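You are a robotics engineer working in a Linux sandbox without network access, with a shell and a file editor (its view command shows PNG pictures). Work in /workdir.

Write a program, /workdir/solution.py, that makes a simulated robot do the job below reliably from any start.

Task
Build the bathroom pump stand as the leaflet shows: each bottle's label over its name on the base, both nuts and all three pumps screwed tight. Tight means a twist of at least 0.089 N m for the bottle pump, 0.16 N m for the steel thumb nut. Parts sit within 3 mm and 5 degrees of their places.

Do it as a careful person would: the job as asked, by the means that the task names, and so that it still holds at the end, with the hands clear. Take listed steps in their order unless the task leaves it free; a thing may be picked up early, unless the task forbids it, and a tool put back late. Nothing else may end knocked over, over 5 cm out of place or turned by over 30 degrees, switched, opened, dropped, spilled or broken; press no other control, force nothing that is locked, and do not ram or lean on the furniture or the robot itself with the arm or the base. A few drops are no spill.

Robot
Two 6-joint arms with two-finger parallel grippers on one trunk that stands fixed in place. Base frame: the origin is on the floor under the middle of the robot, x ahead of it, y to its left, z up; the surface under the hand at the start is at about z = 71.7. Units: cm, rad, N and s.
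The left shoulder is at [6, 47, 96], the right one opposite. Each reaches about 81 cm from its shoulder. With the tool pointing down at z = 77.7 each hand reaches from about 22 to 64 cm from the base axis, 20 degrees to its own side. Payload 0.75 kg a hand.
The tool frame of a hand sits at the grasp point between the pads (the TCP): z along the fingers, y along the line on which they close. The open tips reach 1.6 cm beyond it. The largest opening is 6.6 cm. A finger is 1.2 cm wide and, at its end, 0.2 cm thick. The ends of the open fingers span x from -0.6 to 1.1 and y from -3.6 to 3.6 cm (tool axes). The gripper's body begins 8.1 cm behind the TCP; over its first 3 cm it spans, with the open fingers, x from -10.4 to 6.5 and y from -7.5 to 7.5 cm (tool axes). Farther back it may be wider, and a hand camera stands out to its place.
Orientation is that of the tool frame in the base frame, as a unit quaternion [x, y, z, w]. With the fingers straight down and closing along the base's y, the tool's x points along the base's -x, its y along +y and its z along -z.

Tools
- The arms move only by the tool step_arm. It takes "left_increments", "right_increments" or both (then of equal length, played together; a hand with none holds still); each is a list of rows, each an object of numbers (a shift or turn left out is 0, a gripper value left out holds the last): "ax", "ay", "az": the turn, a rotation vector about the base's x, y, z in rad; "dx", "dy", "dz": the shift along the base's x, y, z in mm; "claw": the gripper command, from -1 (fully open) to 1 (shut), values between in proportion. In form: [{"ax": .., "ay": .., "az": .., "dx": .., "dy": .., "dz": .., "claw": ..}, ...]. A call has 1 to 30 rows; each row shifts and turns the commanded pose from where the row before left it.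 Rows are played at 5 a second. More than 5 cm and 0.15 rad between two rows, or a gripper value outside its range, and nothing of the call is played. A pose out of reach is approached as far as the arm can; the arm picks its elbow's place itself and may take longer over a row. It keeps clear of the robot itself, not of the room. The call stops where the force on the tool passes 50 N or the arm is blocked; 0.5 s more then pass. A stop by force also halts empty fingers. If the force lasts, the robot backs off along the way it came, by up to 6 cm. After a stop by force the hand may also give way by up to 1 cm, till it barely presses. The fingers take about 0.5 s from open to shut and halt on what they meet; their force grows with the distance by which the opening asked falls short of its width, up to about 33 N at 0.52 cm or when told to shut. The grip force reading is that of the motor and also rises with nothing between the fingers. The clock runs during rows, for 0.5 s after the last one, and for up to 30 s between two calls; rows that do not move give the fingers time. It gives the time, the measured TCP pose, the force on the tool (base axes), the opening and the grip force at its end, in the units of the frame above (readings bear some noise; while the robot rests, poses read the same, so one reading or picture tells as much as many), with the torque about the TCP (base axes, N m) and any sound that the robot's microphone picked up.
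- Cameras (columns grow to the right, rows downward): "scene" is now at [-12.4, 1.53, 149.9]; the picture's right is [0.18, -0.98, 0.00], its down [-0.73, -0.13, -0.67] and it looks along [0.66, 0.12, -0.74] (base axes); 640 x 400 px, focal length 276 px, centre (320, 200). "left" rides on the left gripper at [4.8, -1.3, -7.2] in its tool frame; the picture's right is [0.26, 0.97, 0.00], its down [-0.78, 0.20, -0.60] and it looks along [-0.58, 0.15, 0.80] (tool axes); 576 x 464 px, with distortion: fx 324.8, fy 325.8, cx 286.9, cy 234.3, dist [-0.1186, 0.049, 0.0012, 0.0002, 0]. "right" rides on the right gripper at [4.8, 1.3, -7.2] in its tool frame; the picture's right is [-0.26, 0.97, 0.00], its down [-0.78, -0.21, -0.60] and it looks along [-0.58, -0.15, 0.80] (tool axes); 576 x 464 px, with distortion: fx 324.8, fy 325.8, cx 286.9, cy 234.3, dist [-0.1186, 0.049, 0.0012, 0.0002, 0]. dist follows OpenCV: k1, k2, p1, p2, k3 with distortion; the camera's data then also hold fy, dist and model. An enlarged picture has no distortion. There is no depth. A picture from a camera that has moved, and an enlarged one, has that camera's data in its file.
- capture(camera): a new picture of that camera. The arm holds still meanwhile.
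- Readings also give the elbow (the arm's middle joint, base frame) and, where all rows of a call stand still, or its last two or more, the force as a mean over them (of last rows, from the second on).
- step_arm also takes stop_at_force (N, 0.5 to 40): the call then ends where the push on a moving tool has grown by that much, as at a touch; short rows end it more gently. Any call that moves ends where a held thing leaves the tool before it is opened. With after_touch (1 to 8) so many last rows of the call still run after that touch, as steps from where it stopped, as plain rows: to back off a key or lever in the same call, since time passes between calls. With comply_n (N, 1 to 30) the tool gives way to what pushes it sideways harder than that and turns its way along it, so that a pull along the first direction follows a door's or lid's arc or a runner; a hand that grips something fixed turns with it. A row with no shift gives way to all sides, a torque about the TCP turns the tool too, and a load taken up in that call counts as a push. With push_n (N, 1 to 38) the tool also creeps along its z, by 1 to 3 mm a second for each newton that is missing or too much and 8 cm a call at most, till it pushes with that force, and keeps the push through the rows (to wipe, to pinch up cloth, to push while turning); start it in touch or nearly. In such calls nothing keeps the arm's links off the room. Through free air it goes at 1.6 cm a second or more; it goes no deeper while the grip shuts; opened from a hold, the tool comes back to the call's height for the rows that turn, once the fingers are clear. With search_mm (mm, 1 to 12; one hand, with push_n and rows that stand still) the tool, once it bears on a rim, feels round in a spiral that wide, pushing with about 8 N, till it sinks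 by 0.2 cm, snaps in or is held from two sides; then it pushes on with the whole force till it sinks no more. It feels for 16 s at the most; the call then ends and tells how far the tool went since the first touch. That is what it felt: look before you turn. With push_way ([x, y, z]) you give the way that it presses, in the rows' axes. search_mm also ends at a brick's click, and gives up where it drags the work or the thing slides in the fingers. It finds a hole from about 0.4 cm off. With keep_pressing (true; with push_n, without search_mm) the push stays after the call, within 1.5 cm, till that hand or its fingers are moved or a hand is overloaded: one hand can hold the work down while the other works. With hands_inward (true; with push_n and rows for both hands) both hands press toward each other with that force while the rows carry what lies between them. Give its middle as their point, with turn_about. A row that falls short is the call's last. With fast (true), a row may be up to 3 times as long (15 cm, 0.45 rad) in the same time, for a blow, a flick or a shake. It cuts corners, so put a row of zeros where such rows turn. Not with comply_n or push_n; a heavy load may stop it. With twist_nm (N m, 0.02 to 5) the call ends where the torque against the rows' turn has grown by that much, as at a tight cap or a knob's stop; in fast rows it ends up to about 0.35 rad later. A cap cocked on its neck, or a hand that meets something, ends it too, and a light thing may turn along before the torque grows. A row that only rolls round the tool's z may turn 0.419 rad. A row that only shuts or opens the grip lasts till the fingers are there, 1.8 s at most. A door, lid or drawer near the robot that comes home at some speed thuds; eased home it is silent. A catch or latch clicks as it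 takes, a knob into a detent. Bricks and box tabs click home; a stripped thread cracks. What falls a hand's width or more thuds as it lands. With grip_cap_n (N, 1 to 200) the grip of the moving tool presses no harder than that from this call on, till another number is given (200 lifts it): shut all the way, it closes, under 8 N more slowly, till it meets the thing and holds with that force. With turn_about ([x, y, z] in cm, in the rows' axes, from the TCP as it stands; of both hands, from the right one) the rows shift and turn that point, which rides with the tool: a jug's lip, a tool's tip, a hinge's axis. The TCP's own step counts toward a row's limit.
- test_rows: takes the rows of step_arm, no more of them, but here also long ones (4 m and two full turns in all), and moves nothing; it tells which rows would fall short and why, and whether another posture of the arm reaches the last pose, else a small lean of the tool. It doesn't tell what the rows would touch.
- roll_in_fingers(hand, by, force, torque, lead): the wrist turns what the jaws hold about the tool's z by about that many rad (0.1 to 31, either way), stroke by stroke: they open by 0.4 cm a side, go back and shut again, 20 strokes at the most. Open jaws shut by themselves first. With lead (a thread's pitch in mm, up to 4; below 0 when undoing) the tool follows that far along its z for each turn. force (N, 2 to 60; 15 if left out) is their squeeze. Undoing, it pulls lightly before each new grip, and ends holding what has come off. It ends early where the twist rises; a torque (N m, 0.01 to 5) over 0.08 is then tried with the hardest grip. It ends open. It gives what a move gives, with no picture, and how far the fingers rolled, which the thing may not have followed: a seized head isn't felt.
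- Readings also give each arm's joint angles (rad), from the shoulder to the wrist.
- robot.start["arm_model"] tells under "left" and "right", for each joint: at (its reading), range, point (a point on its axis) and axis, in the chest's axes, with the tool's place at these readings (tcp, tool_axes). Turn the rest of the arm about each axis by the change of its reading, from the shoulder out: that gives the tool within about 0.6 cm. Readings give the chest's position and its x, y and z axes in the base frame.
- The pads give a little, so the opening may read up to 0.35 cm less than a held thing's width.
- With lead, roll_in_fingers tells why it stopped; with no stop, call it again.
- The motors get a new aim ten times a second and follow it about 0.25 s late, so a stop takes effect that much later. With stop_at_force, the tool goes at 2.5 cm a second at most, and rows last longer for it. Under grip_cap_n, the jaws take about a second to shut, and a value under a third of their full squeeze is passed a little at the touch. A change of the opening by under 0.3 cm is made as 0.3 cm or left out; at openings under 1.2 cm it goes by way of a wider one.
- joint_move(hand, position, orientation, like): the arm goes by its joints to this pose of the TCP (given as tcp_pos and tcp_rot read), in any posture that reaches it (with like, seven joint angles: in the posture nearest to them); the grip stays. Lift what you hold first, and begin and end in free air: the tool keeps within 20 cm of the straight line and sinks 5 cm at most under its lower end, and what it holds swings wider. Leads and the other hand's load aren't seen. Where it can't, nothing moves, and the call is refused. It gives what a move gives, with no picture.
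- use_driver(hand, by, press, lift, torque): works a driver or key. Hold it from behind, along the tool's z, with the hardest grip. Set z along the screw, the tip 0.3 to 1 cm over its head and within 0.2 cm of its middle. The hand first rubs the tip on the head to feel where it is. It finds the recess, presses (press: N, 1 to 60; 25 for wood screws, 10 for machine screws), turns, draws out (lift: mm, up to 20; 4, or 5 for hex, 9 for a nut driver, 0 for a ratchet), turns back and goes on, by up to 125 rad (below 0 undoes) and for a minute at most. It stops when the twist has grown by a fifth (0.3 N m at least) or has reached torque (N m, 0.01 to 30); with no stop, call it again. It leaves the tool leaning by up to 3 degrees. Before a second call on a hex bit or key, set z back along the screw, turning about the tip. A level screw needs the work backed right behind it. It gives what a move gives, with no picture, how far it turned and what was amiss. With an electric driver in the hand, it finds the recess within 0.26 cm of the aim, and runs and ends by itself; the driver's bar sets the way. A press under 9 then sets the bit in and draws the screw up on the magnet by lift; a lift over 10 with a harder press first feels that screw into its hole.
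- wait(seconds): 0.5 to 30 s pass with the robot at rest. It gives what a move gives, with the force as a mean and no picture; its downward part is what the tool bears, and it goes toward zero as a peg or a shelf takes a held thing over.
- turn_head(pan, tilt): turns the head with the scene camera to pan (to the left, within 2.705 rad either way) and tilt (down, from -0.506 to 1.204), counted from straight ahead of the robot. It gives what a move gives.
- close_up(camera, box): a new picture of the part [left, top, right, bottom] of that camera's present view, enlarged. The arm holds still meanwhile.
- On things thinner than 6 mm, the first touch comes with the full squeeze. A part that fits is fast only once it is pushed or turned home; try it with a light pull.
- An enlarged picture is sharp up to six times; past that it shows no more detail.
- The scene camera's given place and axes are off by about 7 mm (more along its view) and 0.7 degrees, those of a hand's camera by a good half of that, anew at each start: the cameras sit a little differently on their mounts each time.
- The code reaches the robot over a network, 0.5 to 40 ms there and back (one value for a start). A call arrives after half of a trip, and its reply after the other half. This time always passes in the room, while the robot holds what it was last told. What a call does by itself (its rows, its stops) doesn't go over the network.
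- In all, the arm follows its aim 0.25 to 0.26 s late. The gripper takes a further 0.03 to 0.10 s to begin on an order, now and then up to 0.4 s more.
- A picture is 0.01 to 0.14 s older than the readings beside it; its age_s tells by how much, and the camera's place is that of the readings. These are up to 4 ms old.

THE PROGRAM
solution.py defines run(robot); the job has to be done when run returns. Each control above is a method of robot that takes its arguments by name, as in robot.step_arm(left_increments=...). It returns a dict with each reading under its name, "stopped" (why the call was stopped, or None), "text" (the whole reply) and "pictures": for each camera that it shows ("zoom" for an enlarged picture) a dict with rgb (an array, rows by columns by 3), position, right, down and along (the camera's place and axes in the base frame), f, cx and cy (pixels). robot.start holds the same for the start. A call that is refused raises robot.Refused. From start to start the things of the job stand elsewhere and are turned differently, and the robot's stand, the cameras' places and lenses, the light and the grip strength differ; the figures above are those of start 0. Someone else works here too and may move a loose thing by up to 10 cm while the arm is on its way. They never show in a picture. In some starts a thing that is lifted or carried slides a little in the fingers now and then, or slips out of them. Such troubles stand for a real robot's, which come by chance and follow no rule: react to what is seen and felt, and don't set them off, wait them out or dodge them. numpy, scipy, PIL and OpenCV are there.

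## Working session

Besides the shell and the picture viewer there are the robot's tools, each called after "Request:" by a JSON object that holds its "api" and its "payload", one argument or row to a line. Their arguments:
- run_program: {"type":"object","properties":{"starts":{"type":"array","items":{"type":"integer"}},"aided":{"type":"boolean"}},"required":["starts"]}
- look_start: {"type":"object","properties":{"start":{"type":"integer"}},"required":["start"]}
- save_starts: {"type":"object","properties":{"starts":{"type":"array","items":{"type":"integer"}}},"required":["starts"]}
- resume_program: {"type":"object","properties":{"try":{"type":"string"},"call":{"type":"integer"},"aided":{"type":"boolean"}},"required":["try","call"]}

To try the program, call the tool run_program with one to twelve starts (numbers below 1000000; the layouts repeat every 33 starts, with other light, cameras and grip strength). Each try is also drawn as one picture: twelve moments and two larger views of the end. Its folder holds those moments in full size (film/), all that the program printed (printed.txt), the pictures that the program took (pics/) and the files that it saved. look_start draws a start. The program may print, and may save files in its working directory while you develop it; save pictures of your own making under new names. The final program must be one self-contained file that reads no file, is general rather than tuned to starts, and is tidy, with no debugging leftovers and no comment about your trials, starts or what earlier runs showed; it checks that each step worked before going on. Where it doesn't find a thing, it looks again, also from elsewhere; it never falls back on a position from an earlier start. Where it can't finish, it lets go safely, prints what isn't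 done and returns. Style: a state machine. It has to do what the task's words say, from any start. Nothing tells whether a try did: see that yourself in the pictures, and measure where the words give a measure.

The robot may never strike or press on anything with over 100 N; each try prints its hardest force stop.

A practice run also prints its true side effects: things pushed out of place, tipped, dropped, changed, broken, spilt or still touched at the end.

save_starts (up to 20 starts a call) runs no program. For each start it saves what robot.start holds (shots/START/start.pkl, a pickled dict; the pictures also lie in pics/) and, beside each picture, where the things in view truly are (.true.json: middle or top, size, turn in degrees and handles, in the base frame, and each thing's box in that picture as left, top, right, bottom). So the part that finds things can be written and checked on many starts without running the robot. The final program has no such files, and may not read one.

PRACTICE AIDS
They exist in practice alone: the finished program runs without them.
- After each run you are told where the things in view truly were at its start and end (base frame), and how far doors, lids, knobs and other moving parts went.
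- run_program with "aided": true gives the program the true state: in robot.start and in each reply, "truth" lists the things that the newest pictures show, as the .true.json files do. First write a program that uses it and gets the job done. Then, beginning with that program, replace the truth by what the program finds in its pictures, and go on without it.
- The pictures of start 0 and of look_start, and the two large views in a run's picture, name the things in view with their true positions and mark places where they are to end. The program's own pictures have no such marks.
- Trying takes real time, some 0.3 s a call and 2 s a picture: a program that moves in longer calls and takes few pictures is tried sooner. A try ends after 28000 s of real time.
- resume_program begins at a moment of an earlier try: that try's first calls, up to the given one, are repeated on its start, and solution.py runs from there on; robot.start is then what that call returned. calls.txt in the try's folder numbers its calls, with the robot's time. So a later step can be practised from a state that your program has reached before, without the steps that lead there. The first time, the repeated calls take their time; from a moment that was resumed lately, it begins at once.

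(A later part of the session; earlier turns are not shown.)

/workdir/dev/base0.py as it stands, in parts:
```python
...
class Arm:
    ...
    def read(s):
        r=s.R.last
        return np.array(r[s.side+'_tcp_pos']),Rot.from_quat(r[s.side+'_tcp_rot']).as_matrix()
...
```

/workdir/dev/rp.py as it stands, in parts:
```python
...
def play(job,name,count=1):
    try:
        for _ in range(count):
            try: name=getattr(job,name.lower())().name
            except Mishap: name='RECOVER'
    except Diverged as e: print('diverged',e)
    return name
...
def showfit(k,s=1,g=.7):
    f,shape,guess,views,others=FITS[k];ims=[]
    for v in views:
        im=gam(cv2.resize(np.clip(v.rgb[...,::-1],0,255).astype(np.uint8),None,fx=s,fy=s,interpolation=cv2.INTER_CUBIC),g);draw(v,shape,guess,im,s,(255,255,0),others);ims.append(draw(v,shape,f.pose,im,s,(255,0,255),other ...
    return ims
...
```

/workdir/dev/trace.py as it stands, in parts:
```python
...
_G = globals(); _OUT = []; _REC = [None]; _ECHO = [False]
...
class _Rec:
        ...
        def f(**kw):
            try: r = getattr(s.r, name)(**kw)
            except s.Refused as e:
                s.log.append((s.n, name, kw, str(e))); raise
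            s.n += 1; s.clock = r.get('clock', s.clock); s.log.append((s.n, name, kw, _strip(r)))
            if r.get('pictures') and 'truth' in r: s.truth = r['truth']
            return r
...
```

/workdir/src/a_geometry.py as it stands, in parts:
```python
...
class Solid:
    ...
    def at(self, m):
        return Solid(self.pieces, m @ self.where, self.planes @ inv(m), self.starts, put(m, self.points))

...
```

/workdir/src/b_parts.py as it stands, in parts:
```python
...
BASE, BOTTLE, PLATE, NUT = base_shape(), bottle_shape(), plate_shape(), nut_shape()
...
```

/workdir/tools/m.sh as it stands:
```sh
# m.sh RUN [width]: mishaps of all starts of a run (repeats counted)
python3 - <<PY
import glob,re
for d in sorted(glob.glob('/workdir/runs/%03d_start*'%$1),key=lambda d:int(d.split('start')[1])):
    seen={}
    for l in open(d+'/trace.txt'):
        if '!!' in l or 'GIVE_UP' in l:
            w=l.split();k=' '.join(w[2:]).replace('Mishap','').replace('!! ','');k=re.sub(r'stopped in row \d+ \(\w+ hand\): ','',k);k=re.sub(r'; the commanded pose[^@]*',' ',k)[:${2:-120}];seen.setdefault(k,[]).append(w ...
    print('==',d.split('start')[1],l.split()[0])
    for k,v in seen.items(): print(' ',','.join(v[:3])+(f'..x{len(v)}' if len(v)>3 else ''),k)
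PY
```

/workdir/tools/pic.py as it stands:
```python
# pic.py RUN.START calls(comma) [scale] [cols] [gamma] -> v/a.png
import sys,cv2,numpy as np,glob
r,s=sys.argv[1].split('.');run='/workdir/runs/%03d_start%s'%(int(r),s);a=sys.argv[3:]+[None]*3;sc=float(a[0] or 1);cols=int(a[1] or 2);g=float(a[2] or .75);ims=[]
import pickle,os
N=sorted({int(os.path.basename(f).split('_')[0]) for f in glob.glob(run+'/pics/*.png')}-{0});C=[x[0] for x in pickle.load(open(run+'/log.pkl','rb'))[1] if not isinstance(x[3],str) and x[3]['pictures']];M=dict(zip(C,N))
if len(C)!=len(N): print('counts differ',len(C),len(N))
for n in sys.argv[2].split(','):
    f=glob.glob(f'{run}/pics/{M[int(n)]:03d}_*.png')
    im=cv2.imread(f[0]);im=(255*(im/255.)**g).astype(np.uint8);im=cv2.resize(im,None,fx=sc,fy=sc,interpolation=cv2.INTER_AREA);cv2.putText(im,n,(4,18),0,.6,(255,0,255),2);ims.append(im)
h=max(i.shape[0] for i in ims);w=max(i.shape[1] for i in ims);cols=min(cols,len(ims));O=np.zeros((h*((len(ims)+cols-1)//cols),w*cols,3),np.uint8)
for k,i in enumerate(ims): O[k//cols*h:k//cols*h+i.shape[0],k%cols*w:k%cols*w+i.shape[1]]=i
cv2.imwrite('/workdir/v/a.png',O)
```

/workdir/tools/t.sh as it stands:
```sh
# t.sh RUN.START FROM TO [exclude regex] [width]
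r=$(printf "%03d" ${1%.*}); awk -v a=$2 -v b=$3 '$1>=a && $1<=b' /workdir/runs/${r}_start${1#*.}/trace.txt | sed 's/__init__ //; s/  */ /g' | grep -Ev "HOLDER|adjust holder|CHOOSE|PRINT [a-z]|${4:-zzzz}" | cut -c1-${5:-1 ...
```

Request:
{"api": "run_program", "payload": {
  "starts": [66,67,69,70,72,73,74,77,78,82,83,84],
  "aided": true
}}

```text
start 66: the program ran to its end; ended at 1167 s after 1087 calls; force stops 0; side effects: none; picture: runs/044_start66/film.png
truly, at the start (base frame, cm): pump stand base middle [29.8, 7.2, 78.6], turned -84.0 degrees; square shampoo bottle middle [28.3, 34.5, 78.4], turned -80.0 degrees; square conditioner bottle middle [38.4, 39.9, 78.4], turned 166.0 degrees; square body wash bottle middle [48.0, 53.6, 78.4], turned 44.0 degrees; collar plate middle [45.9, 11.8, 73.5], turned -69.0 degrees; bottle pump middle [57.9, -25.5, 74.0], turned -126.0 degrees; bottle pump middle [55.5, -11.7, 72.9], turned -173.0 degrees; bottle pump middle [34.5, -13.3, 72.9], turned 141.0 degrees; steel thumb nut middle [47.4, -40.6, 72.4], turned 93.0 degrees; steel thumb nut middle [30.1, -32.4, 72.4], turned -94.0 degrees; wooden plate rest middle [45.9, 11.8, 72.5], turned -69.0 degrees; wooden pump holder middle [50.1, -17.8, 77.1], turned -83.0 degrees; pump stand leaflet middle [68.9, 18.4, 84.9], turned -85.0 degrees
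truly, at the end (base frame, cm): pump stand base middle [29.6, 7.2, 78.6], turned -84.0 degrees; square shampoo bottle middle [29.0, 13.4, 79.2], turned -85.0 degrees; square conditioner bottle middle [29.6, 7.2, 79.2], turned -85.0 degrees; square body wash bottle middle [30.3, 1.1, 79.2], turned -85.0 degrees; collar plate middle [29.8, 7.1, 84.0], turned -84.0 degrees; bottle pump middle [29.7, 1.0, 81.9], turned -84.0 degrees; bottle pump middle [28.3, 13.3, 81.9], turned -82.0 degrees; bottle pump middle [29.0, 7.2, 81.9], turned -85.0 degrees; steel thumb nut middle [28.4, 18.6, 84.9], turned -22.0 degrees; steel thumb nut middle [30.9, -4.2, 84.9], turned 160.0 degrees
calls 1087 clock 1166 cpu 119 mishaps 0 PRINT The pump stand is built.

start 67: the program ran to its end; ended at 1317 s after 1259 calls; force stops 0; side effects: none; picture: runs/044_start67/film.png
truly, at the start (base frame, cm): pump stand base middle [27.5, 16.5, 77.9], turned 90.0 degrees; square shampoo bottle middle [50.2, 46.6, 77.7], turned 113.0 degrees; square conditioner bottle middle [38.0, 14.7, 77.7], turned 85.0 degrees; square body wash bottle middle [33.4, 35.5, 77.7], turned -136.0 degrees; collar plate middle [47.2, 3.0, 72.9], turned -85.0 degrees; bottle pump middle [31.2, -22.2, 73.1], turned -49.0 degrees; bottle pump middle [32.4, -1.2, 72.5], turned 38.0 degrees; bottle pump middle [25.2, -7.1, 72.5], turned -173.0 degrees; steel thumb nut middle [53.3, -12.8, 71.7], turned 59.0 degrees; steel thumb nut middle [29.6, -20.6, 71.7], turned -4.0 degrees; wooden plate rest middle [47.2, 3.0, 71.8], turned -85.0 degrees; wooden pump holder middle [51.7, -28.1, 76.4], turned -89.0 degrees; pump stand leaflet middle [66.5, 13.4, 84.3], turned -88.0 degrees
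truly, at the end (base frame, cm): pump stand base middle [27.3, 16.6, 77.9], turned 90.0 degrees; square shampoo bottle middle [27.3, 10.4, 78.5], turned 89.0 degrees; square conditioner bottle middle [27.3, 16.6, 78.5], turned 89.0 degrees; square body wash bottle middle [27.4, 22.8, 78.5], turned 88.0 degrees; collar plate middle [27.4, 16.6, 83.3], turned -91.0 degrees; bottle pump middle [28.0, 16.6, 81.2], turned 89.0 degrees; bottle pump middle [28.0, 10.4, 81.2], turned 91.0 degrees; bottle pump middle [28.1, 22.8, 81.2], turned 90.0 degrees; steel thumb nut middle [27.4, 28.1, 84.3], turned 45.0 degrees; steel thumb nut middle [27.3, 5.1, 84.3], turned 62.0 degrees
calls 1259 clock 1316 cpu 104 mishaps 3 PRINT The pump stand is built.

start 69: the program ran to its end; ended at 1165 s after 1143 calls; force stops 0; side effects: none; picture: runs/044_start69/film.png
truly, at the start (base frame, cm): pump stand base middle [33.9, 17.0, 79.4], turned -70.0 degrees; square shampoo bottle middle [71.8, 28.0, 79.1], turned 80.0 degrees; square conditioner bottle middle [55.9, 22.3, 79.1], turned -113.0 degrees; square body wash bottle middle [46.0, 43.7, 79.1], turned 170.0 degrees; collar plate middle [52.1, 3.9, 74.3], turned -97.0 degrees; bottle pump middle [42.0, -13.3, 73.7], turned 136.0 degrees; bottle pump middle [34.6, -27.1, 73.7], turned 83.0 degrees; bottle pump middle [35.6, -17.2, 74.5], turned 107.0 degrees; steel thumb nut middle [33.1, -18.0, 73.1], turned 45.0 degrees; steel thumb nut middle [38.7, -43.3, 73.1], turned 39.0 degrees; wooden pump holder middle [48.0, -27.8, 77.8], turned -97.0 degrees; wooden plate rest middle [52.1, 3.9, 73.2], turned -97.0 degrees; pump stand leaflet middle [70.0, -5.3, 85.7], turned -88.0 degrees
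truly, at the end (base frame, cm): pump stand base middle [33.5, 17.2, 79.4], turned -70.0 degrees; square shampoo bottle middle [31.3, 23.0, 79.9], turned -71.0 degrees; square conditioner bottle middle [33.5, 17.2, 79.9], turned -71.0 degrees; square body wash bottle middle [35.6, 11.3, 79.9], turned -71.0 degrees; collar plate middle [33.5, 17.2, 84.7], turned 110.0 degrees; bottle pump middle [32.8, 16.9, 82.7], turned -68.0 degrees; bottle pump middle [30.7, 22.7, 82.7], turned -69.0 degrees; bottle pump middle [35.0, 11.1, 82.7], turned -68.0 degrees; steel thumb nut middle [37.4, 6.4, 85.7], turned 132.0 degrees; steel thumb nut middle [29.5, 28.0, 85.7], turned -40.0 degrees
calls 1143 clock 1165 cpu 86 mishaps 0 PRINT The pump stand is built.

start 70: the program ran to its end; ended at 1193 s after 1173 calls; force stops 0; side effects: none; picture: runs/044_start70/film.png
truly, at the start (base frame, cm): pump stand base middle [33.7, 8.1, 78.5], turned 72.0 degrees; square shampoo bottle middle [43.3, 28.5, 78.2], turned 125.0 degrees; square conditioner bottle middle [51.3, 39.1, 78.2], turned 150.0 degrees; square body wash bottle middle [33.6, 37.1, 78.2], turned -92.0 degrees; collar plate middle [53.9, 9.8, 73.4], turned -76.0 degrees; bottle pump middle [39.9, 4.2, 73.0], turned 137.0 degrees; bottle pump middle [57.0, -6.2, 72.8], turned 83.0 degrees; bottle pump middle [37.7, -3.3, 73.0], turned 64.0 degrees; steel thumb nut middle [51.6, -44.0, 72.2], turned 97.0 degrees; steel thumb nut middle [51.0, -7.1, 72.2], turned 141.0 degrees; wooden plate rest middle [53.9, 9.8, 72.3], turned -76.0 degrees; wooden pump holder middle [61.0, -21.4, 76.9], turned -76.0 degrees
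truly, at the end (base frame, cm): pump stand base middle [33.3, 8.0, 78.5], turned 71.0 degrees; square shampoo bottle middle [31.3, 2.1, 79.0], turned 70.0 degrees; square conditioner bottle middle [33.3, 8.0, 79.0], turned 70.0 degrees; square body wash bottle middle [35.3, 13.9, 79.0], turned 70.0 degrees; collar plate middle [33.2, 8.0, 83.8], turned 71.0 degrees; bottle pump middle [33.9, 7.8, 81.8], turned 72.0 degrees; bottle pump middle [35.8, 13.5, 81.8], turned 53.0 degrees; bottle pump middle [31.9, 1.9, 81.8], turned 70.0 degrees; steel thumb nut middle [29.5, -2.9, 84.8], turned 142.0 degrees; steel thumb nut middle [37.0, 18.9, 84.8], turned -173.0 degrees
calls 1173 clock 1192 cpu 77 mishaps 0 PRINT The pump stand is built.

start 72: the program ran to its end; ended at 1176 s after 1149 calls; force stops 0; side effects: none; picture: runs/044_start72/film.png
truly, at the start (base frame, cm): pump stand base middle [41.3, -4.5, 79.4], turned -87.0 degrees; square shampoo bottle middle [29.0, 12.5, 79.1], turned 56.0 degrees; square conditioner bottle middle [25.8, 22.9, 79.1], turned -148.0 degrees; square body wash bottle middle [30.2, 33.0, 79.1], turned 99.0 degrees; collar plate middle [55.4, 7.6, 74.3], turned -90.0 degrees; bottle pump middle [47.5, -27.9, 73.6], turned 138.0 degrees; bottle pump middle [51.0, -47.4, 73.7], turned 171.0 degrees; bottle pump middle [42.6, -42.5, 73.7], turned 113.0 degrees; steel thumb nut middle [60.5, -13.1, 73.1], turned 75.0 degrees; steel thumb nut middle [41.4, -37.7, 73.1], turned -99.0 degrees; wooden pump holder middle [57.2, -32.9, 77.8], turned -84.0 degrees; wooden plate rest middle [55.4, 7.6, 73.2], turned -90.0 degrees
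truly, at the end (base frame, cm): pump stand base middle [41.0, -4.5, 79.4], turned -87.0 degrees; square shampoo bottle middle [40.6, 1.7, 79.9], turned -88.0 degrees; square conditioner bottle middle [41.0, -4.5, 79.9], turned -88.0 degrees; square body wash bottle middle [41.3, -10.7, 79.9], turned -88.0 degrees; collar plate middle [40.9, -4.6, 84.7], turned -87.0 degrees; bottle pump middle [40.3, -4.5, 82.7], turned -87.0 degrees; bottle pump middle [39.9, 1.7, 82.7], turned -90.0 degrees; bottle pump middle [40.6, -10.7, 82.7], turned -87.0 degrees; steel thumb nut middle [40.3, 7.0, 85.7], turned 128.0 degrees; steel thumb nut middle [41.6, -16.0, 85.7], turned 163.0 degrees
calls 1149 clock 1176 cpu 97 mishaps 0 PRINT The pump stand is built.

start 73: the program ran to its end; ended at 1170 s after 1106 calls; force stops 0; side effects: none; picture: runs/044_start73/film.png
truly, at the start (base frame, cm): pump stand base middle [38.7, 8.8, 78.8], turned 106.0 degrees; square shampoo bottle middle [58.1, 47.9, 78.6], turned 130.0 degrees; square conditioner bottle middle [35.1, 27.6, 78.6], turned 65.0 degrees; square body wash bottle middle [44.5, 28.7, 78.6], turned 31.0 degrees; collar plate middle [57.7, 8.6, 73.8], turned -90.0 degrees; bottle pump middle [67.5, -22.4, 73.4], turned 145.0 degrees; bottle pump middle [41.7, -21.8, 73.4], turned 60.0 degrees; bottle pump middle [50.1, -32.1, 73.2], turned -86.0 degrees; steel thumb nut middle [50.3, -1.4, 72.6], turned -82.0 degrees; steel thumb nut middle [32.0, -15.8, 72.6], turned -101.0 degrees; wooden pump holder middle [62.6, -21.8, 77.3], turned -107.0 degrees; wooden plate rest middle [57.7, 8.6, 72.7], turned -90.0 degrees
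truly, at the end (base frame, cm): pump stand base middle [38.0, 9.4, 78.8], turned 105.0 degrees; square shampoo bottle middle [39.6, 3.4, 79.4], turned 104.0 degrees; square conditioner bottle middle [38.0, 9.4, 79.4], turned 104.0 degrees; square body wash bottle middle [36.4, 15.4, 79.4], turned 103.0 degrees; collar plate middle [37.9, 9.3, 84.2], turned -75.0 degrees; bottle pump middle [37.1, 15.6, 82.1], turned 104.0 degrees; bottle pump middle [38.6, 9.6, 82.1], turned 106.0 degrees; bottle pump middle [40.2, 3.6, 82.1], turned 107.0 degrees; steel thumb nut middle [40.9, -1.7, 85.2], turned -63.0 degrees; steel thumb nut middle [35.0, 20.5, 85.2], turned -7.0 degrees
calls 1106 clock 1169 cpu 87 mishaps 0 PRINT The pump stand is built.

start 74: the program ran to its end; ended at 1223 s after 1139 calls; force stops 0; side effects: none; picture: runs/044_start74/film.png
truly, at the start (base frame, cm): pump stand base middle [44.1, 18.6, 79.8], turned -105.0 degrees; square shampoo bottle middle [71.8, 33.3, 79.5], turned 91.0 degrees; square conditioner bottle middle [57.6, 56.0, 79.5], turned -135.0 degrees; square body wash bottle middle [58.2, 31.7, 79.5], turned 47.0 degrees; collar plate middle [52.6, -2.6, 74.7], turned -96.0 degrees; bottle pump middle [31.0, -4.6, 74.3], turned 79.0 degrees; bottle pump middle [51.4, -49.4, 74.3], turned -33.0 degrees; bottle pump middle [58.1, -18.1, 74.3], turned -43.0 degrees; steel thumb nut middle [57.1, -13.6, 73.5], turned -94.0 degrees; steel thumb nut middle [26.4, -0.8, 73.5], turned -178.0 degrees; wooden plate rest middle [52.6, -2.6, 73.6], turned -96.0 degrees
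truly, at the end (base frame, cm): pump stand base middle [40.5, 19.1, 79.8], turned -127.0 degrees; square shampoo bottle middle [44.2, 24.0, 80.3], turned -129.0 degrees; square conditioner bottle middle [40.5, 19.1, 80.3], turned -128.0 degrees; square body wash bottle middle [36.7, 14.2, 80.3], turned -128.0 degrees; collar plate middle [40.6, 19.1, 85.1], turned -127.0 degrees; bottle pump middle [36.2, 14.6, 83.1], turned -128.0 degrees; bottle pump middle [43.7, 24.4, 83.1], turned -124.0 degrees; bottle pump middle [39.9, 19.5, 83.1], turned -126.0 degrees; steel thumb nut middle [33.5, 9.9, 86.1], turned -48.0 degrees; steel thumb nut middle [47.4, 28.2, 86.1], turned 48.0 degrees
calls 1139 clock 1222 cpu 120 mishaps 1 PRINT The pump stand is built.

start 77: the program ran to its end; ended at 902 s after 798 calls; force stops 0; side effects: none; picture: runs/044_start77/film.png
truly, at the start (base frame, cm): pump stand base middle [32.9, -3.2, 79.9], turned 129.0 degrees; square shampoo bottle middle [24.8, 19.2, 79.7], turned -178.0 degrees; square conditioner bottle middle [36.8, 45.9, 79.7], turned -69.0 degrees; square body wash bottle middle [23.5, 26.2, 79.7], turned 29.0 degrees; collar plate middle [48.6, 4.2, 74.8], turned -65.0 degrees; bottle pump middle [45.3, -38.5, 74.4], turned -127.0 degrees; bottle pump middle [49.5, -12.5, 74.0], turned -80.0 degrees; steel thumb nut middle [45.1, -17.2, 73.7], turned -36.0 degrees; steel thumb nut middle [40.4, -27.3, 73.7], turned -48.0 degrees; wooden plate rest middle [48.6, 4.2, 73.8], turned -65.0 degrees; pump stand leaflet middle [67.3, 19.4, 86.2], turned -76.0 degrees; wooden pump holder middle [60.1, -28.3, 78.4], turned -96.0 degrees
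truly, at the end (base frame, cm): pump stand base middle [33.7, -2.6, 79.9], turned 124.0 degrees; square shampoo bottle middle [37.2, -7.8, 80.5], turned 124.0 degrees; square conditioner bottle middle [33.8, -2.7, 80.5], turned 124.0 degrees; square body wash bottle middle [30.3, 2.5, 80.5], turned 124.0 degrees; collar plate middle [33.8, -2.7, 85.3], turned -57.0 degrees; bottle pump middle [45.3, -38.5, 74.4], turned -127.0 degrees; bottle pump middle [49.4, -12.1, 74.0], turned -70.0 degrees; steel thumb nut middle [40.1, -12.2, 86.2], turned 79.0 degrees; steel thumb nut middle [27.3, 6.9, 86.3], turned -63.0 degrees
calls 798 clock 902 cpu 126 mishaps 8 PRINT Not done: the nut isn't in place; the pump isn't in place; the pump isn't in place; the pump isn't in place

start 78: the program ran to its end; ended at 1418 s after 1341 calls; force stops 0; side effects: none; picture: runs/044_start78/film.png
truly, at the start (base frame, cm): pump stand base middle [37.4, 5.2, 78.6], turned -96.0 degrees; square shampoo bottle middle [53.1, 40.1, 78.4], turned -52.0 degrees; square conditioner bottle middle [24.5, 24.6, 78.4], turned 110.0 degrees; square body wash bottle middle [38.8, 33.0, 78.4], turned -154.0 degrees; collar plate middle [48.4, 1.5, 73.5], turned -96.0 degrees; bottle pump middle [33.6, -17.5, 72.9], turned 103.0 degrees; bottle pump middle [32.1, -57.2, 72.9], turned 140.0 degrees; bottle pump middle [28.6, -18.7, 73.3], turned -100.0 degrees; steel thumb nut middle [45.5, -28.5, 72.4], turned 162.0 degrees; steel thumb nut middle [36.5, -21.9, 72.4], turned 114.0 degrees; wooden pump holder middle [27.7, -44.3, 82.9], turned 91.0 degrees; pump stand leaflet middle [63.2, -23.7, 84.9], turned -99.0 degrees; wooden plate rest middle [48.4, 1.5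, 72.5], turned -96.0 degrees
truly, at the end (base frame, cm): pump stand base middle [37.5, 5.2, 78.6], turned -97.0 degrees; square shampoo bottle middle [38.2, 11.3, 79.2], turned -98.0 degrees; square conditioner bottle middle [37.5, 5.2, 79.2], turned -98.0 degrees; square body wash bottle middle [36.8, -1.0, 79.2], turned -98.0 degrees; collar plate middle [37.5, 5.1, 84.0], turned -97.0 degrees; bottle pump middle [36.8, 5.2, 81.9], turned -94.0 degrees; bottle pump middle [37.5, 11.4, 81.9], turned -95.0 degrees; bottle pump middle [36.1, -0.9, 81.9], turned -96.0 degrees; steel thumb nut middle [38.8, 16.6, 84.9], turned -60.0 degrees; steel thumb nut middle [36.2, -6.2, 84.9], turned 12.0 degrees; wooden pump holder middle [27.7, -44.3, 82.9], turned 91.0 degrees
calls 1341 clock 1418 cpu 102 mishaps 3 PRINT The pump stand is built.

start 82: the program ran to its end; ended at 1297 s after 1220 calls; force stops 0; side effects: none; picture: runs/044_start82/film.png
truly, at the start (base frame, cm): pump stand base middle [25.8, 12.6, 79.2], turned -114.0 degrees; square shampoo bottle middle [23.1, 62.2, 79.0], turned -80.0 degrees; square conditioner bottle middle [34.5, 36.1, 79.0], turned -70.0 degrees; square body wash bottle middle [47.1, 57.3, 79.0], turned -17.0 degrees; collar plate middle [49.7, 18.0, 74.1], turned -81.0 degrees; bottle pump middle [34.7, -22.5, 73.6], turned 51.0 degrees; bottle pump middle [60.0, -14.2, 73.8], turned -152.0 degrees; bottle pump middle [34.4, -11.8, 73.6], turned 177.0 degrees; steel thumb nut middle [36.2, -39.8, 73.0], turned -71.0 degrees; wooden pump holder middle [52.0, -17.2, 77.7], turned -78.0 degrees; wooden plate rest middle [49.7, 18.0, 73.1], turned -81.0 degrees; pump stand leaflet middle [69.9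, 18.7, 85.6], turned -82.0 degrees
truly, at the end (base frame, cm): pump stand base middle [25.5, 12.8, 79.2], turned -113.0 degrees; square shampoo bottle middle [28.0, 18.5, 79.8], turned -115.0 degrees; square conditioner bottle middle [25.5, 12.8, 79.8], turned -115.0 degrees; square body wash bottle middle [23.1, 7.1, 79.8], turned -115.0 degrees; collar plate middle [25.6, 12.7, 84.6], turned -113.0 degrees; bottle pump middle [22.4, 7.4, 82.5], turned -113.0 degrees; bottle pump middle [27.4, 18.7, 82.5], turned -113.0 degrees; bottle pump middle [24.9, 13.0, 82.5], turned -112.0 degrees; steel thumb nut middle [30.1, 23.3, 85.5], turned 99.0 degrees; steel thumb nut middle [21.0, 2.2, 85.5], turned 168.0 degrees
calls 1220 clock 1297 cpu 141 mishaps 4 PRINT The pump stand is built.

start 83: the program ran to its end; ended at 1242 s after 1180 calls; force stops 0; side effects: none; picture: runs/044_start83/film.png
truly, at the start (base frame, cm): pump stand base middle [41.1, 8.7, 78.1], turned -79.0 degrees; square shampoo bottle middle [48.8, 28.4, 77.9], turned 119.0 degrees; square conditioner bottle middle [34.2, 33.6, 77.9], turned 29.0 degrees; square body wash bottle middle [48.3, 41.5, 77.9], turned 167.0 degrees; collar plate middle [54.3, 11.2, 73.0], turned -79.0 degrees; bottle pump middle [39.5, -12.8, 72.4], turned -1.0 degrees; bottle pump middle [58.4, -26.3, 73.5], turned -98.0 degrees; bottle pump middle [47.8, 3.7, 72.7], turned 163.0 degrees; steel thumb nut middle [27.9, 5.4, 71.9], turned -24.0 degrees; steel thumb nut middle [70.2, -29.8, 71.9], turned -113.0 degrees; wooden plate rest middle [54.3, 11.2, 72.0], turned -79.0 degrees; wooden pump holder middle [51.5, -24.7, 76.6], turned -74.0 degrees; pump stand leaflet middle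 [69.2, 18.1, 84.5], turned -80.0 degrees
truly, at the end (base frame, cm): pump stand base middle [40.3, 9.3, 78.1], turned -81.0 degrees; square shampoo bottle middle [39.4, 15.5, 78.7], turned -82.0 degrees; square conditioner bottle middle [40.3, 9.3, 78.7], turned -82.0 degrees; square body wash bottle middle [41.3, 3.2, 78.7], turned -82.0 degrees; collar plate middle [40.3, 9.2, 83.5], turned 99.0 degrees; bottle pump middle [39.7, 9.2, 81.4], turned -80.0 degrees; bottle pump middle [40.7, 3.1, 81.4], turned -82.0 degrees; bottle pump middle [38.7, 15.3, 81.4], turned -79.0 degrees; steel thumb nut middle [38.5, 20.7, 84.4], turned -128.0 degrees; steel thumb nut middle [42.2, -2.0, 84.4], turned -64.0 degrees
calls 1180 clock 1242 cpu 152 mishaps 1 PRINT The pump stand is built.

start 84: the program ran to its end; ended at 1451 s after 1294 calls; force stops 0; side effects: none; picture: runs/044_start84/film.png
truly, at the start (base frame, cm): pump stand base middle [36.6, -9.4, 78.2], turned -101.0 degrees; square shampoo bottle middle [25.9, 15.5, 78.0], turned -89.0 degrees; square conditioner bottle middle [53.0, 43.3, 78.0], turned 126.0 degrees; square body wash bottle middle [51.9, 26.5, 78.0], turned 104.0 degrees; collar plate middle [49.8, 7.2, 73.1], turned -96.0 degrees; bottle pump middle [62.3, -18.5, 73.6], turned -40.0 degrees; bottle pump middle [47.3, -41.5, 72.5], turned -152.0 degrees; bottle pump middle [69.4, -21.0, 72.4], turned 33.0 degrees; steel thumb nut middle [37.2, -37.5, 72.0], turned -149.0 degrees; wooden plate rest middle [49.8, 7.2, 72.1], turned -96.0 degrees; wooden pump holder middle [60.4, -28.6, 76.7], turned -74.0 degrees; pump stand leaflet middle [71.6, 8.0, 84.6], turned -74.0 degrees
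truly, at the end (base frame, cm): pump stand base middle [36.7, -9.3, 78.2], turned -101.0 degrees; square shampoo bottle middle [37.8, -3.2, 78.8], turned -102.0 degrees; square conditioner bottle middle [36.7, -9.3, 78.8], turned -102.0 degrees; square body wash bottle middle [35.5, -15.4, 78.8], turned -102.0 degrees; collar plate middle [36.7, -9.2, 83.6], turned -101.0 degrees; bottle pump middle [37.2, -3.1, 81.5], turned -100.0 degrees; bottle pump middle [34.8, -15.3, 81.5], turned -100.0 degrees; bottle pump middle [36.0, -9.2, 81.5], turned -100.0 degrees; steel thumb nut middle [38.8, 2.0, 84.5], turned -171.0 degrees; steel thumb nut middle [34.5, -20.6, 84.5], turned 101.0 degrees
calls 1294 clock 1450 cpu 133 mishaps 1 PRINT The pump stand is built.
```

```bash
cd /workdir; sh tools/m.sh 44 | cut -c1-190; python3 tools/tq.py 44 | cut -c1-200 | awk '{if ($NF<22 || $5!="T") print}'
```

```text
== 66 1087
== 67 1259
  212 CARRY plate ('the held thing left the tool @ play<follow<glide<_travel<travel<carry
  492 GRASP nut1 ('the held thing left the tool @ play<follow<pass_through<grasp
  505 EXAMINE nut1 ("the nut isn't where it was thought") @ examine
== 69 1143
== 70 1173
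== 72 1149
== 73 1106
== 74 1139
  150 RELEASE shampoo ('the arm has no straight way to its aim') @ line<pass_through<release
== 77 798
  554 TURN nut0 ("the fingers didn't close on the nut") @ turn
  568,607,629..x7 EXAMINE nut0 ("the nut isn't where it was thought") @ examine
  798 GIVE_UP nut0
== 78 1341
  58 EXAMINE holder ("the holder isn't where it was thought") @ examine
  1074,1208 SEAT pump2 ("the pump doesn't go in") @ seat
== 82 1220
  167 CARRY body ('the held thing left the tool @ play<follow<glide<_travel<travel<carry
  424,432,440 CARRY holder ('there is no place for the holder') @ _replan<carry
== 83 1180
  76 EXAMINE pump2 ("the pump isn't where it was thought") @ examine
== 84 1294
  805 SEAT pump1 ("the pump doesn't go in") @ seat
67 424 nut0 38.6 T grip33.4 i0.11 base0 slipnan | -1 -3 6 21 23 28 23 19 18
74 397 nut0 38.2 T grip32.0 i0.14 base-13 slipnan | -2 -1 2 14 23 20 23 22 18
```

```bash
cd /workdir && sh tools/t.sh 44.77 505 610 'find ' 200 | grep -v "twist 0.10\|twist -0.10" | awk '!/fit</ || $1>555' | head -90
```

```text
 505 555 steer 3 steps, miss d[-0.09 -0.15 0.13|-0.0 -0.4 0.7] 
 505 555 TURN nut0
 506 556 set_opening right 0.0 -> 2.34 grip33.2 
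 507 557 press miss d[-0.00 0.01 0.29|0.0 -0.0 0.0] F[-2.9, -9.4, 5.1] 
 508 558 twist 1.20 torque 0.12 z85.99 
 509 559 twist 1.20 torque 0.06 z85.96 
 510 560 twist 1.20 torque 0.07 z85.95 
 511 562 twist 1.20 torque 0.11 z85.97 
 512 563 twist 0.90 torque 0.13 z85.94 
 512 563 screw 5.70 False total 17.1 tight False idle 0.090 
 515 568 twist -5.70 torque -0.06 z86.20 
 516 569 steer 1 steps, miss d[-0.03 0.01 -0.04|-0.3 -0.5 1.0] 
 516 569 TURN nut0
 517 570 set_opening right 0.0 -> 2.35 grip32.9 
 518 571 press miss d[-0.02 -0.03 0.14|-0.1 0.0 0.0] F[3.5, 11.0, 4.0] 
 519 572 twist 1.20 torque 0.11 z85.69 
 520 573 twist 1.20 torque 0.05 z85.69 
 521 574 twist 1.20 torque 0.09 z85.65 
 522 575 twist 1.20 torque 0.12 z85.67 
 523 576 twist 0.90 torque 0.08 z85.63 
 523 576 screw 5.70 False total 22.8 tight False idle 0.090 
 526 581 twist -5.70 torque -0.10 z85.88 
 529 584 steer 3 steps, miss d[0.04 0.07 -0.03|0.8 -0.2 0.4] 
 529 584 TURN nut0
 530 585 set_opening right 0.0 -> 2.35 grip32.6 
 531 586 press miss d[-0.00 0.01 0.14|0.0 0.0 -0.0] F[1.5, 2.6, 5.6] 
 532 587 twist 1.20 torque 0.13 z85.55 
 533 588 twist 1.20 torque 0.09 z85.53 
 534 590 twist 1.20 torque 0.12 z85.49 
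 535 591 twist 1.20 torque 0.15 z85.48 
 536 592 twist 0.90 torque 0.12 z85.50 
 536 592 screw 5.70 False total 28.5 tight False idle 0.090 
 539 597 twist -5.70 torque -0.12 z85.18 
 540 598 steer 1 steps, miss d[0.01 0.02 0.03|0.1 -1.3 1.8] 
 540 598 TURN nut0
 541 599 set_opening right 0.0 -> 2.34 grip33.0 
 542 600 press miss d[0.02 0.02 0.12|0.1 -0.0 -0.1] F[-0.1, 2.0, -0.7] 
 543 601 twist 1.20 torque 0.15 z85.68 
 544 602 twist 1.20 torque 0.10 z85.67 
 545 604 twist 1.20 torque 0.09 z85.65 
 546 605 twist 1.20 torque 0.13 z85.69 
 547 606 twist 0.70 torque 0.12 z85.69 
 548 607 twist 0.20 torque 0.16 z85.69 
 548 607 screw 5.70 False total 34.2 tight False idle 0.090 
 551 612 twist -5.70 torque -0.13 z85.71 
 553 613 steer 2 steps, miss d[0.06 -0.08 -0.04|0.7 0.2 0.2] 
 553 613 TURN nut0
 554 614 set_opening right 0.0 -> 0.0 grip24.8 
 554 614 !! TURN nut0 Mishap("the fingers didn't close on the nut") @ turn
 554 614 RECOVER nut0
 557 621 REVIEW nut0
 563 621 fit<fitted> q0.17 n575 d[0.05 0.04 -0.00|0.0 0.0 0.7] 
 563 621 fit<fitted> q0.21 n585 d[0.26 0.08 -0.00|-0.0 -0.0 -0.2] 
 563 621 fit<fitted> q0.18 n567 d[0.11 0.02 0.00|-0.0 -0.0 0.7] 
 563 621 fit<fitted> q0.16 n586 d[-0.01 0.04 -0.00|0.0 -0.0 0.2] 
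 563 621 fit<fitted> q0.20 n579 d[0.13 -0.05 -0.00|0.0 -0.0 0.3] 
 563 621 fit<fitted> q0.77 n580 d[-0.13 0.06 0.00|0.0 0.0 2.3] 
 563 621 fit<fitted> q0.46 n612 d[0.00 0.03 0.00|-0.0 0.0 -4.2] 
 563 621 fit<fitted> q0.46 n595 d[0.14 0.05 0.00|-0.0 0.0 -1.2] 
 563 621 fit<fitted> q0.31 n574 d[0.17 0.01 -0.00|-0.0 0.0 -1.2] 
 564 621 fit<_fit_mounted> NUT q0.35 n68 d[0.07 0.01 0.20|-0.2 0.2 -0.0] 
 564 621 fit_mounted nut0 None TRUE z12.6 y173 t0 
 564 621 EXAMINE nut0
 568 629 fit<_locate> NUT q0.42 n140 d[0.20 -0.08 -0.14|-7.4 -2.3 2.5] 
 568 629 fit<_locate> NUT q0.29 n137 d[0.13 -0.05 0.13|6.4 2.3 0.9] 
 568 629 examine nut0 None w0.00 frontTrue 
 568 629 !! EXAMINE nut0 Mishap("the nut isn't where it was thought") @ examine
 568 629 RECOVER nut0
 569 633 REVIEW nut0
 575 633 fit<fitted> q0.77 n577 d[0.00 -0.00 0.00|0.0 0.0 -0.0] 
 576 633 fit<_fit_mounted> NUT q0.37 n68 d[0.06 0.01 0.20|-0.2 0.2 -0.0] 
 576 633 fit_mounted nut0 None TRUE z12.6 y173 t0 
 576 633 EXPLORE nut0
 578 637 EXPLORE nut0
 580 639 EXPLORE nut0
 583 646 EXPLORE nut0
 586 651 EXPLORE nut0
 588 653 EXPLORE nut0
 590 656 EXPLORE nut0
 593 663 EXPLORE nut0
 595 666 EXPLORE nut0
 595 666 RECOVER nut0
 596 669 REVIEW nut0
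 602 669 fit<fitted> q0.77 n577 d[-0.00 0.00 0.00|0.0 0.0 -0.0] 
 603 669 fit<_fit_mounted> NUT q0.38 n68 d[0.06 0.01 0.20|-0.2 0.2 -0.0] 
 603 669 fit_mounted nut0 None TRUE z12.6 y173 t0 
 603 669 EXAMINE nut0
 607 677 fit<_locate> NUT q0.42 n141 d[0.19 -0.05 -0.17|-8.0 -2.3 -1.7] 
 607 677 fit<_locate> NUT q0.51 n136 d[0.25 0.07 0.06|-10.1 -1.5 7.2] 
 607 677 examine nut0 None w0.00 frontTrue 
```

```bash
cd /workdir && python3 tools/pic.py 44.77 566,568,607,629 0.8 2
```

```text
(no output)
```

View /workdir/v/a.png

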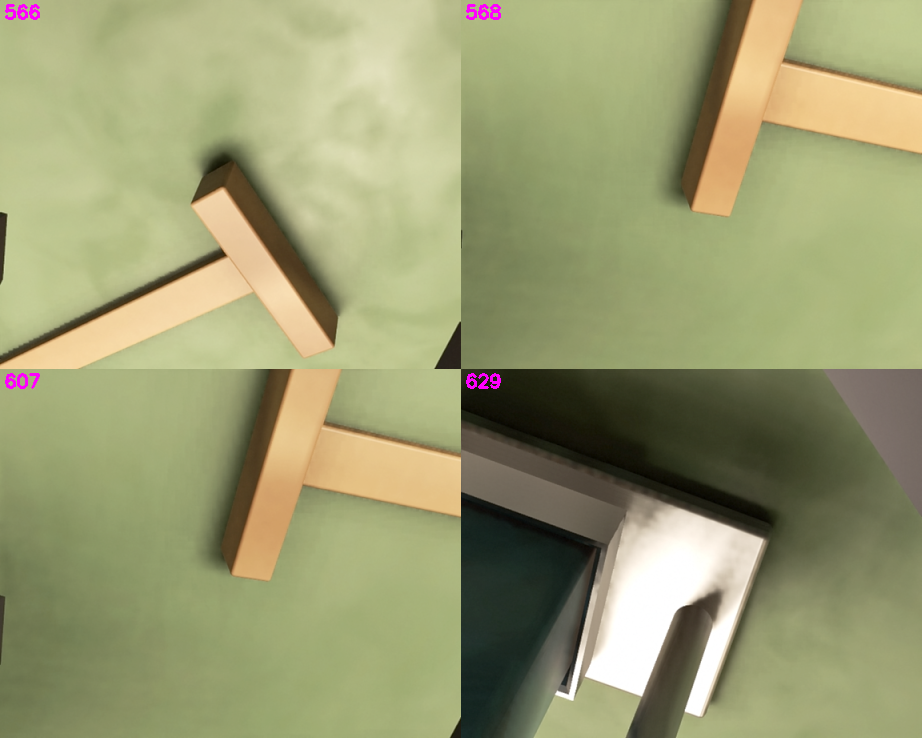

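```bash
cd /workdir && sed -n 62,253p src/f_world.py; cat > /tmp/a.py <<'E'
exec(open('/workdir/dev/f_4.py').read()); _G['_dump']=lambda j:0
_ECHO[0]=False
job,name=at('44.77',(557,'REVIEW')); E,W,P=job.eyes,job.world,job.planner
play(job,name,1)
k=[i for i,f in enumerate(FITS) if f[1] is NUT and f[2][2,3]>80]
print([(FITS[i][0].quality,FITS[i][0].count) for i in k])
cv2.imwrite('/workdir/v/a.png',showfit(k[-1],2,1.0)[0])
E
python3 /tmp/a.py 2>&1 | tail
```

```text
          for rest in turned(pump_lying(height, lean), 2 * PI, 0.06)],
         sketch=pump_shape(sketch=True), patterns=[pump_shape(sketch=True, tube_tone=tone) for tone in (1, -1)]))}

# How a part may sit, from its slot, if it has got stuck on its way in.
ASKEW = {"bottle": [shift(z=rise) @ turn @ turn_x(lean) @ turn.T for turn in turned(EYE, 2 * PI, PI / 8)
                    for rise, lean in ((0.1, 0.06), (0.2, 0.11), (1.5, 0.1), (1.3, 0.2))] + [shift(z=1.6)],
         "plate": [shift(z=rise) @ turn_y(lean) for rise, lean in ((1.7, 0), (2.2, 0), (0.9, 0.075), (0.9, -0.075))]}


class Thing:
    """A thing on the table. Its pose is None while it is lost; slot is its pose on the base."""

    def __init__(self, kind, name=None):
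        self.kind, self.name = KINDS[kind], name or kind
        self.last_pose, self.unexplored, self.warmth, self.moves = None, 1.0, 0.0, 0
        self.twisted, self.caught = 0.0, False
        self.lose()

    def lose(self):
        self.pose, self.solid = None, None
        self.doubt()

    def doubt(self):
        """Keeps no more of what is known about the thing than roughly where it is."""
        self.slot, self.examined, self.tight = None, False, False
        self.front_known = self.kind.name != "bottle"

    def set_pose(self, where):
        self.pose, self.last_pose, self.solid = where, where, self.kind.shape.solid.at(where)

    @property
    def shape(self):
        return LABELLED_BOTTLE if self.kind.name == "bottle" and self.front_known else self.kind.shape

    @property
    def done(self):
        return self.slot is not None and (self.tight or self.kind.name in ("bottle", "plate"))


class World:
    def __init__(self, shoulder_height):
        self.table, self.deck, self.rest = 72.0, DECK.at(shift(z=shoulder_height)), None
        self.leaflet, self.holder, self.base, self.plate = (Thing(n) for n in ("leaflet", "holder", "base", "plate"))
        self.bottles = [Thing("bottle", name + " bottle") for name in ("body wash", "conditioner", "shampoo")]
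        self.nuts, self.pumps = [Thing("nut") for _ in range(2)], [Thing("pump") for _ in range(3)]
        self.steps = [self.bottles, [self.plate], self.nuts, self.pumps]
        self.parts = sum(self.steps, [])
        self.things = [self.leaflet, self.holder, self.base] + self.parts
        self.pockets, self.holder_home = [POCKET_PITCH, 0, -POCKET_PITCH], None
        xs, ys = (np.arange(low + 2, high, 2.0) for low, high in zip(*ZONE))
        self.grid, self.grid_shape = np.array(list(itertools.product(xs, ys, [0.0]))), (len(xs), len(ys))
        self.unseen, self.bare = np.ones(len(self.grid)), np.zeros(len(self.grid), bool)

    def shrunk(self, marks):
        """Marks on the grid as a table, without those at the rim of a marked area."""
        return cv2.erode(marks.reshape(self.grid_shape).astype(np.uint8), np.ones((3, 3)))

    def solids(self, *left_out):
        left_out += tuple(self.riders()) if self.holder in left_out else ()
        things = [t.solid for t in self.things if t.solid and t not in left_out]
        return things + [self.deck] + ([self.rest] if self.rest else [])

    @property
    def mounted(self):
        return [t for t in self.parts if t.slot is not None]

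    @property
    def loose(self):
        return [t for t in self.parts if t.slot is None and t.solid]

    @property
    def holder_away(self):
        if self.holder_home is None or self.holder.pose is None:
            return self.holder_home is not None
        return norm(difference(self.holder.pose, self.holder_home) * (1, 1, 1, 10, 10, 10)) > 2.5

    @property
    def deck_gap(self):
        """The room between the robot's deck and the plate's place on the stand."""
        return PLATE.solid.at(self.base.pose).low[0] - self.deck.high[0]

    def riders(self):
        """The small parts that lie in the holder and go where it goes."""
        small = [t for t in self.nuts + self.pumps if t.solid and self.holder.solid]
        return [t for t in small
                if (np.abs(put(inv(self.holder.pose) @ t.pose, (0, 0, 0.8)) - 5 * UP) < (10.5, 4.6, 4.2)).all()]

    def body(self, thing):
        """The solid that moves with a thing, in its own frame."""
        if thing is not self.holder:
            return thing.kind.shape.solid
        pieces = [put(inv(thing.pose) @ t.pose, piece) for t in self.riders() for piece in t.kind.shape.pieces]
        return Solid.around(HOLDER.pieces + pieces, HOLDER.step)

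    def move(self, thing, where):
        """Moves a thing together with what is on it."""
        for rider in self.riders() if thing is self.holder else []:
            rider.set_pose(where @ inv(thing.pose) @ rider.pose)
        for part in self.mounted if thing is self.base else []:
            part.set_pose(where @ part.slot)
        thing.set_pose(where)

    def mount(self, thing, slot):
        thing.slot, thing.examined = slot, True
        thing.set_pose(self.base.pose @ slot)

    @contextlib.contextmanager
    def supposing(self, moved=(), gone=(), finished=False):
        """Within this, some things are moved or gone, and the stand may be as good as finished."""
        saved = [dict(vars(t)) for t in self.things]
        for thing, where in moved:
            self.move(thing, where)
        for thing in gone:
            thing.solid = None
        if finished:
            self.base.solid = FINISHED_STAND.at(self.base.pose)
        try:
            yield
        finally:
            for thing, state in zip(self.things, saved):
                vars(thing).update(state)

    def stand(self):
        """The shape of the base with the bottles and the plate that are on it, and those things."""
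        members = [t for t in self.mounted if t.kind.name in ("bottle", "plate")]
        return Shape.joined([(BASE, EYE)] + [(t.kind.shape, t.slot) for t in members]), members + [self.base]

    def slots(self, thing):
        """The poses, in the base's frame, in which this thing may be let go, with a cost for each."""
        if thing is self.holder:
            return [inv(self.base.pose) @ (thing.pose if self.holder_home is None else self.holder_home)], [0]
        if thing in self.bottles:
            return [shift(self.pockets[self.bottles.index(thing)], 0, SEAT)], [0]
        if thing is self.plate:
            return [shift(z=POST_TOP) @ turn_z(yaw) for yaw in (0, PI)], [0, 0]
        if thing in self.nuts:
            places, z = (-POST_X, POST_X), NUT_SEAT + NUT_TRAVEL
        else:
            places, z = self.pockets, PUMP_SEAT + PUMP_TRAVEL
        taken = [t.slot[0, 3] for t in self.mounted if t.kind is thing.kind and t is not thing]
        slots = [shift(x, 0, z) @ turn for x in places if all(abs(x - other) > 1 for other in taken)
                 for turn in turned(EYE, 2 * PI, PI / 12)]
        return slots, [0.08 * abs(slot[0, 3]) + 0.3 * (slot[0, 0] < 0.99) for slot in slots]

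    def slot_at(self, thing, where):
        """The slot in which a thing seen at this pose sits, or None."""
        local, lean = inv(self.base.last_pose) @ where, 0.05 if thing in self.bottles else 0.09
        off = 0.5 if thing in self.pumps else 0.35
        for slot in self.slots(thing)[0]:
            if thing in self.pumps and is_perched(local) and norm(local[:2, 3] - slot[:2, 3]) < 1:
                return local
            if thing in self.nuts + self.pumps:
                height = np.clip(local[2, 3], NUT_SEAT if thing in self.nuts else PUMP_SEAT, slot[2, 3])
                slot = shift(slot[0, 3], 0, height) @ turn_z(heading(local[:3, 0]))
            if (np.abs(difference(local, slot)) < (off, off, off, lean, lean, 0.08)).all():
                return slot
        return None

    def on_stand(self, where):
        """Tells whether a thing at this pose stands in the base or sits on it."""
        x, y, z = put(inv(self.base.last_pose), where[:3, 3])
        return abs(x) < POST_X + 1 and abs(y) < 1 and z > 0.3 and where[2, 2] > 0.95

    def spots(self, thing, origin):
        """The poses on bare table in which a thing that lay at origin may be put down, with a cost for each."""
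        def same_side_up(lying, step):
            return max((lying @ turn for turn in turned(EYE, 2 * PI, step)), key=lambda m: m[2, :3] @ origin[2, :3])

        rests = [same_side_up(pump_lying(COLLAR_RADIUS) @ shift(z=2), PI / 12) if thing in self.pumps else EYE]
        if thing in self.bottles and origin[2, 2] < 0.7:
            rests.append(same_side_up(shift(z=BOTTLE_HALF) @ turn_y(PI / 2) @ shift(z=-7), PI / 2))
        if thing in self.nuts and origin[2, 2] < -0.5:
            rests += [nut_on_rim(0.17) @ turn for turn in turned(EYE, 2 * PI, PI / 6)]
        if thing is self.holder:
            rests = [pose((0, 0, origin[2, 3] - HOLDER.solid.at(origin).low[2]), origin[:3, :3])]
        turns = [turn for rest in rests for turn in turned(rest, 2 * PI, PI / 2 if thing in self.nuts else PI / 6)]
        body, others = self.body(thing), self.solids(thing)
        outlines = [body.at(turn).points[::len(body.points) // 50] for turn in turns]
        vacated = thing.solid.distance(self.grid + UP * (self.table + 0.3)) < 2.5
        bare = self.shrunk(self.bare | vacated)
        poses, costs = [], []
        for x, y in itertools.product(np.arange(25, 62, 4), np.arange(-60, 58, 4)):
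            for turn, outline in zip(turns, outlines):
                points = outline + (x, y, self.table)
                cells = np.round((points - self.grid[0])[:, :2] / 2).astype(int)
                if (cells >= 0).all() and (cells < bare.shape).all() and bare[tuple(cells.T)].all():
                    low, high = points.min(0) - 6, points.max(0) + 6
                    gap = min([6] + [o.distance(points).min() for o in others if (high > o.low).all() and (low < o.high).all()])
                    if gap > 2:
                        poses.append(shift(x, y, self.table) @ turn)
                        costs.append(0.3 * (6 - gap) + 0.015 * norm(poses[-1][:3, 3] - self.base.pose[:3, 3]))
        return poses, costs
[(np.float64(0.20588235294117646), 68), (np.float64(0.35294117647058826), 68)]
```

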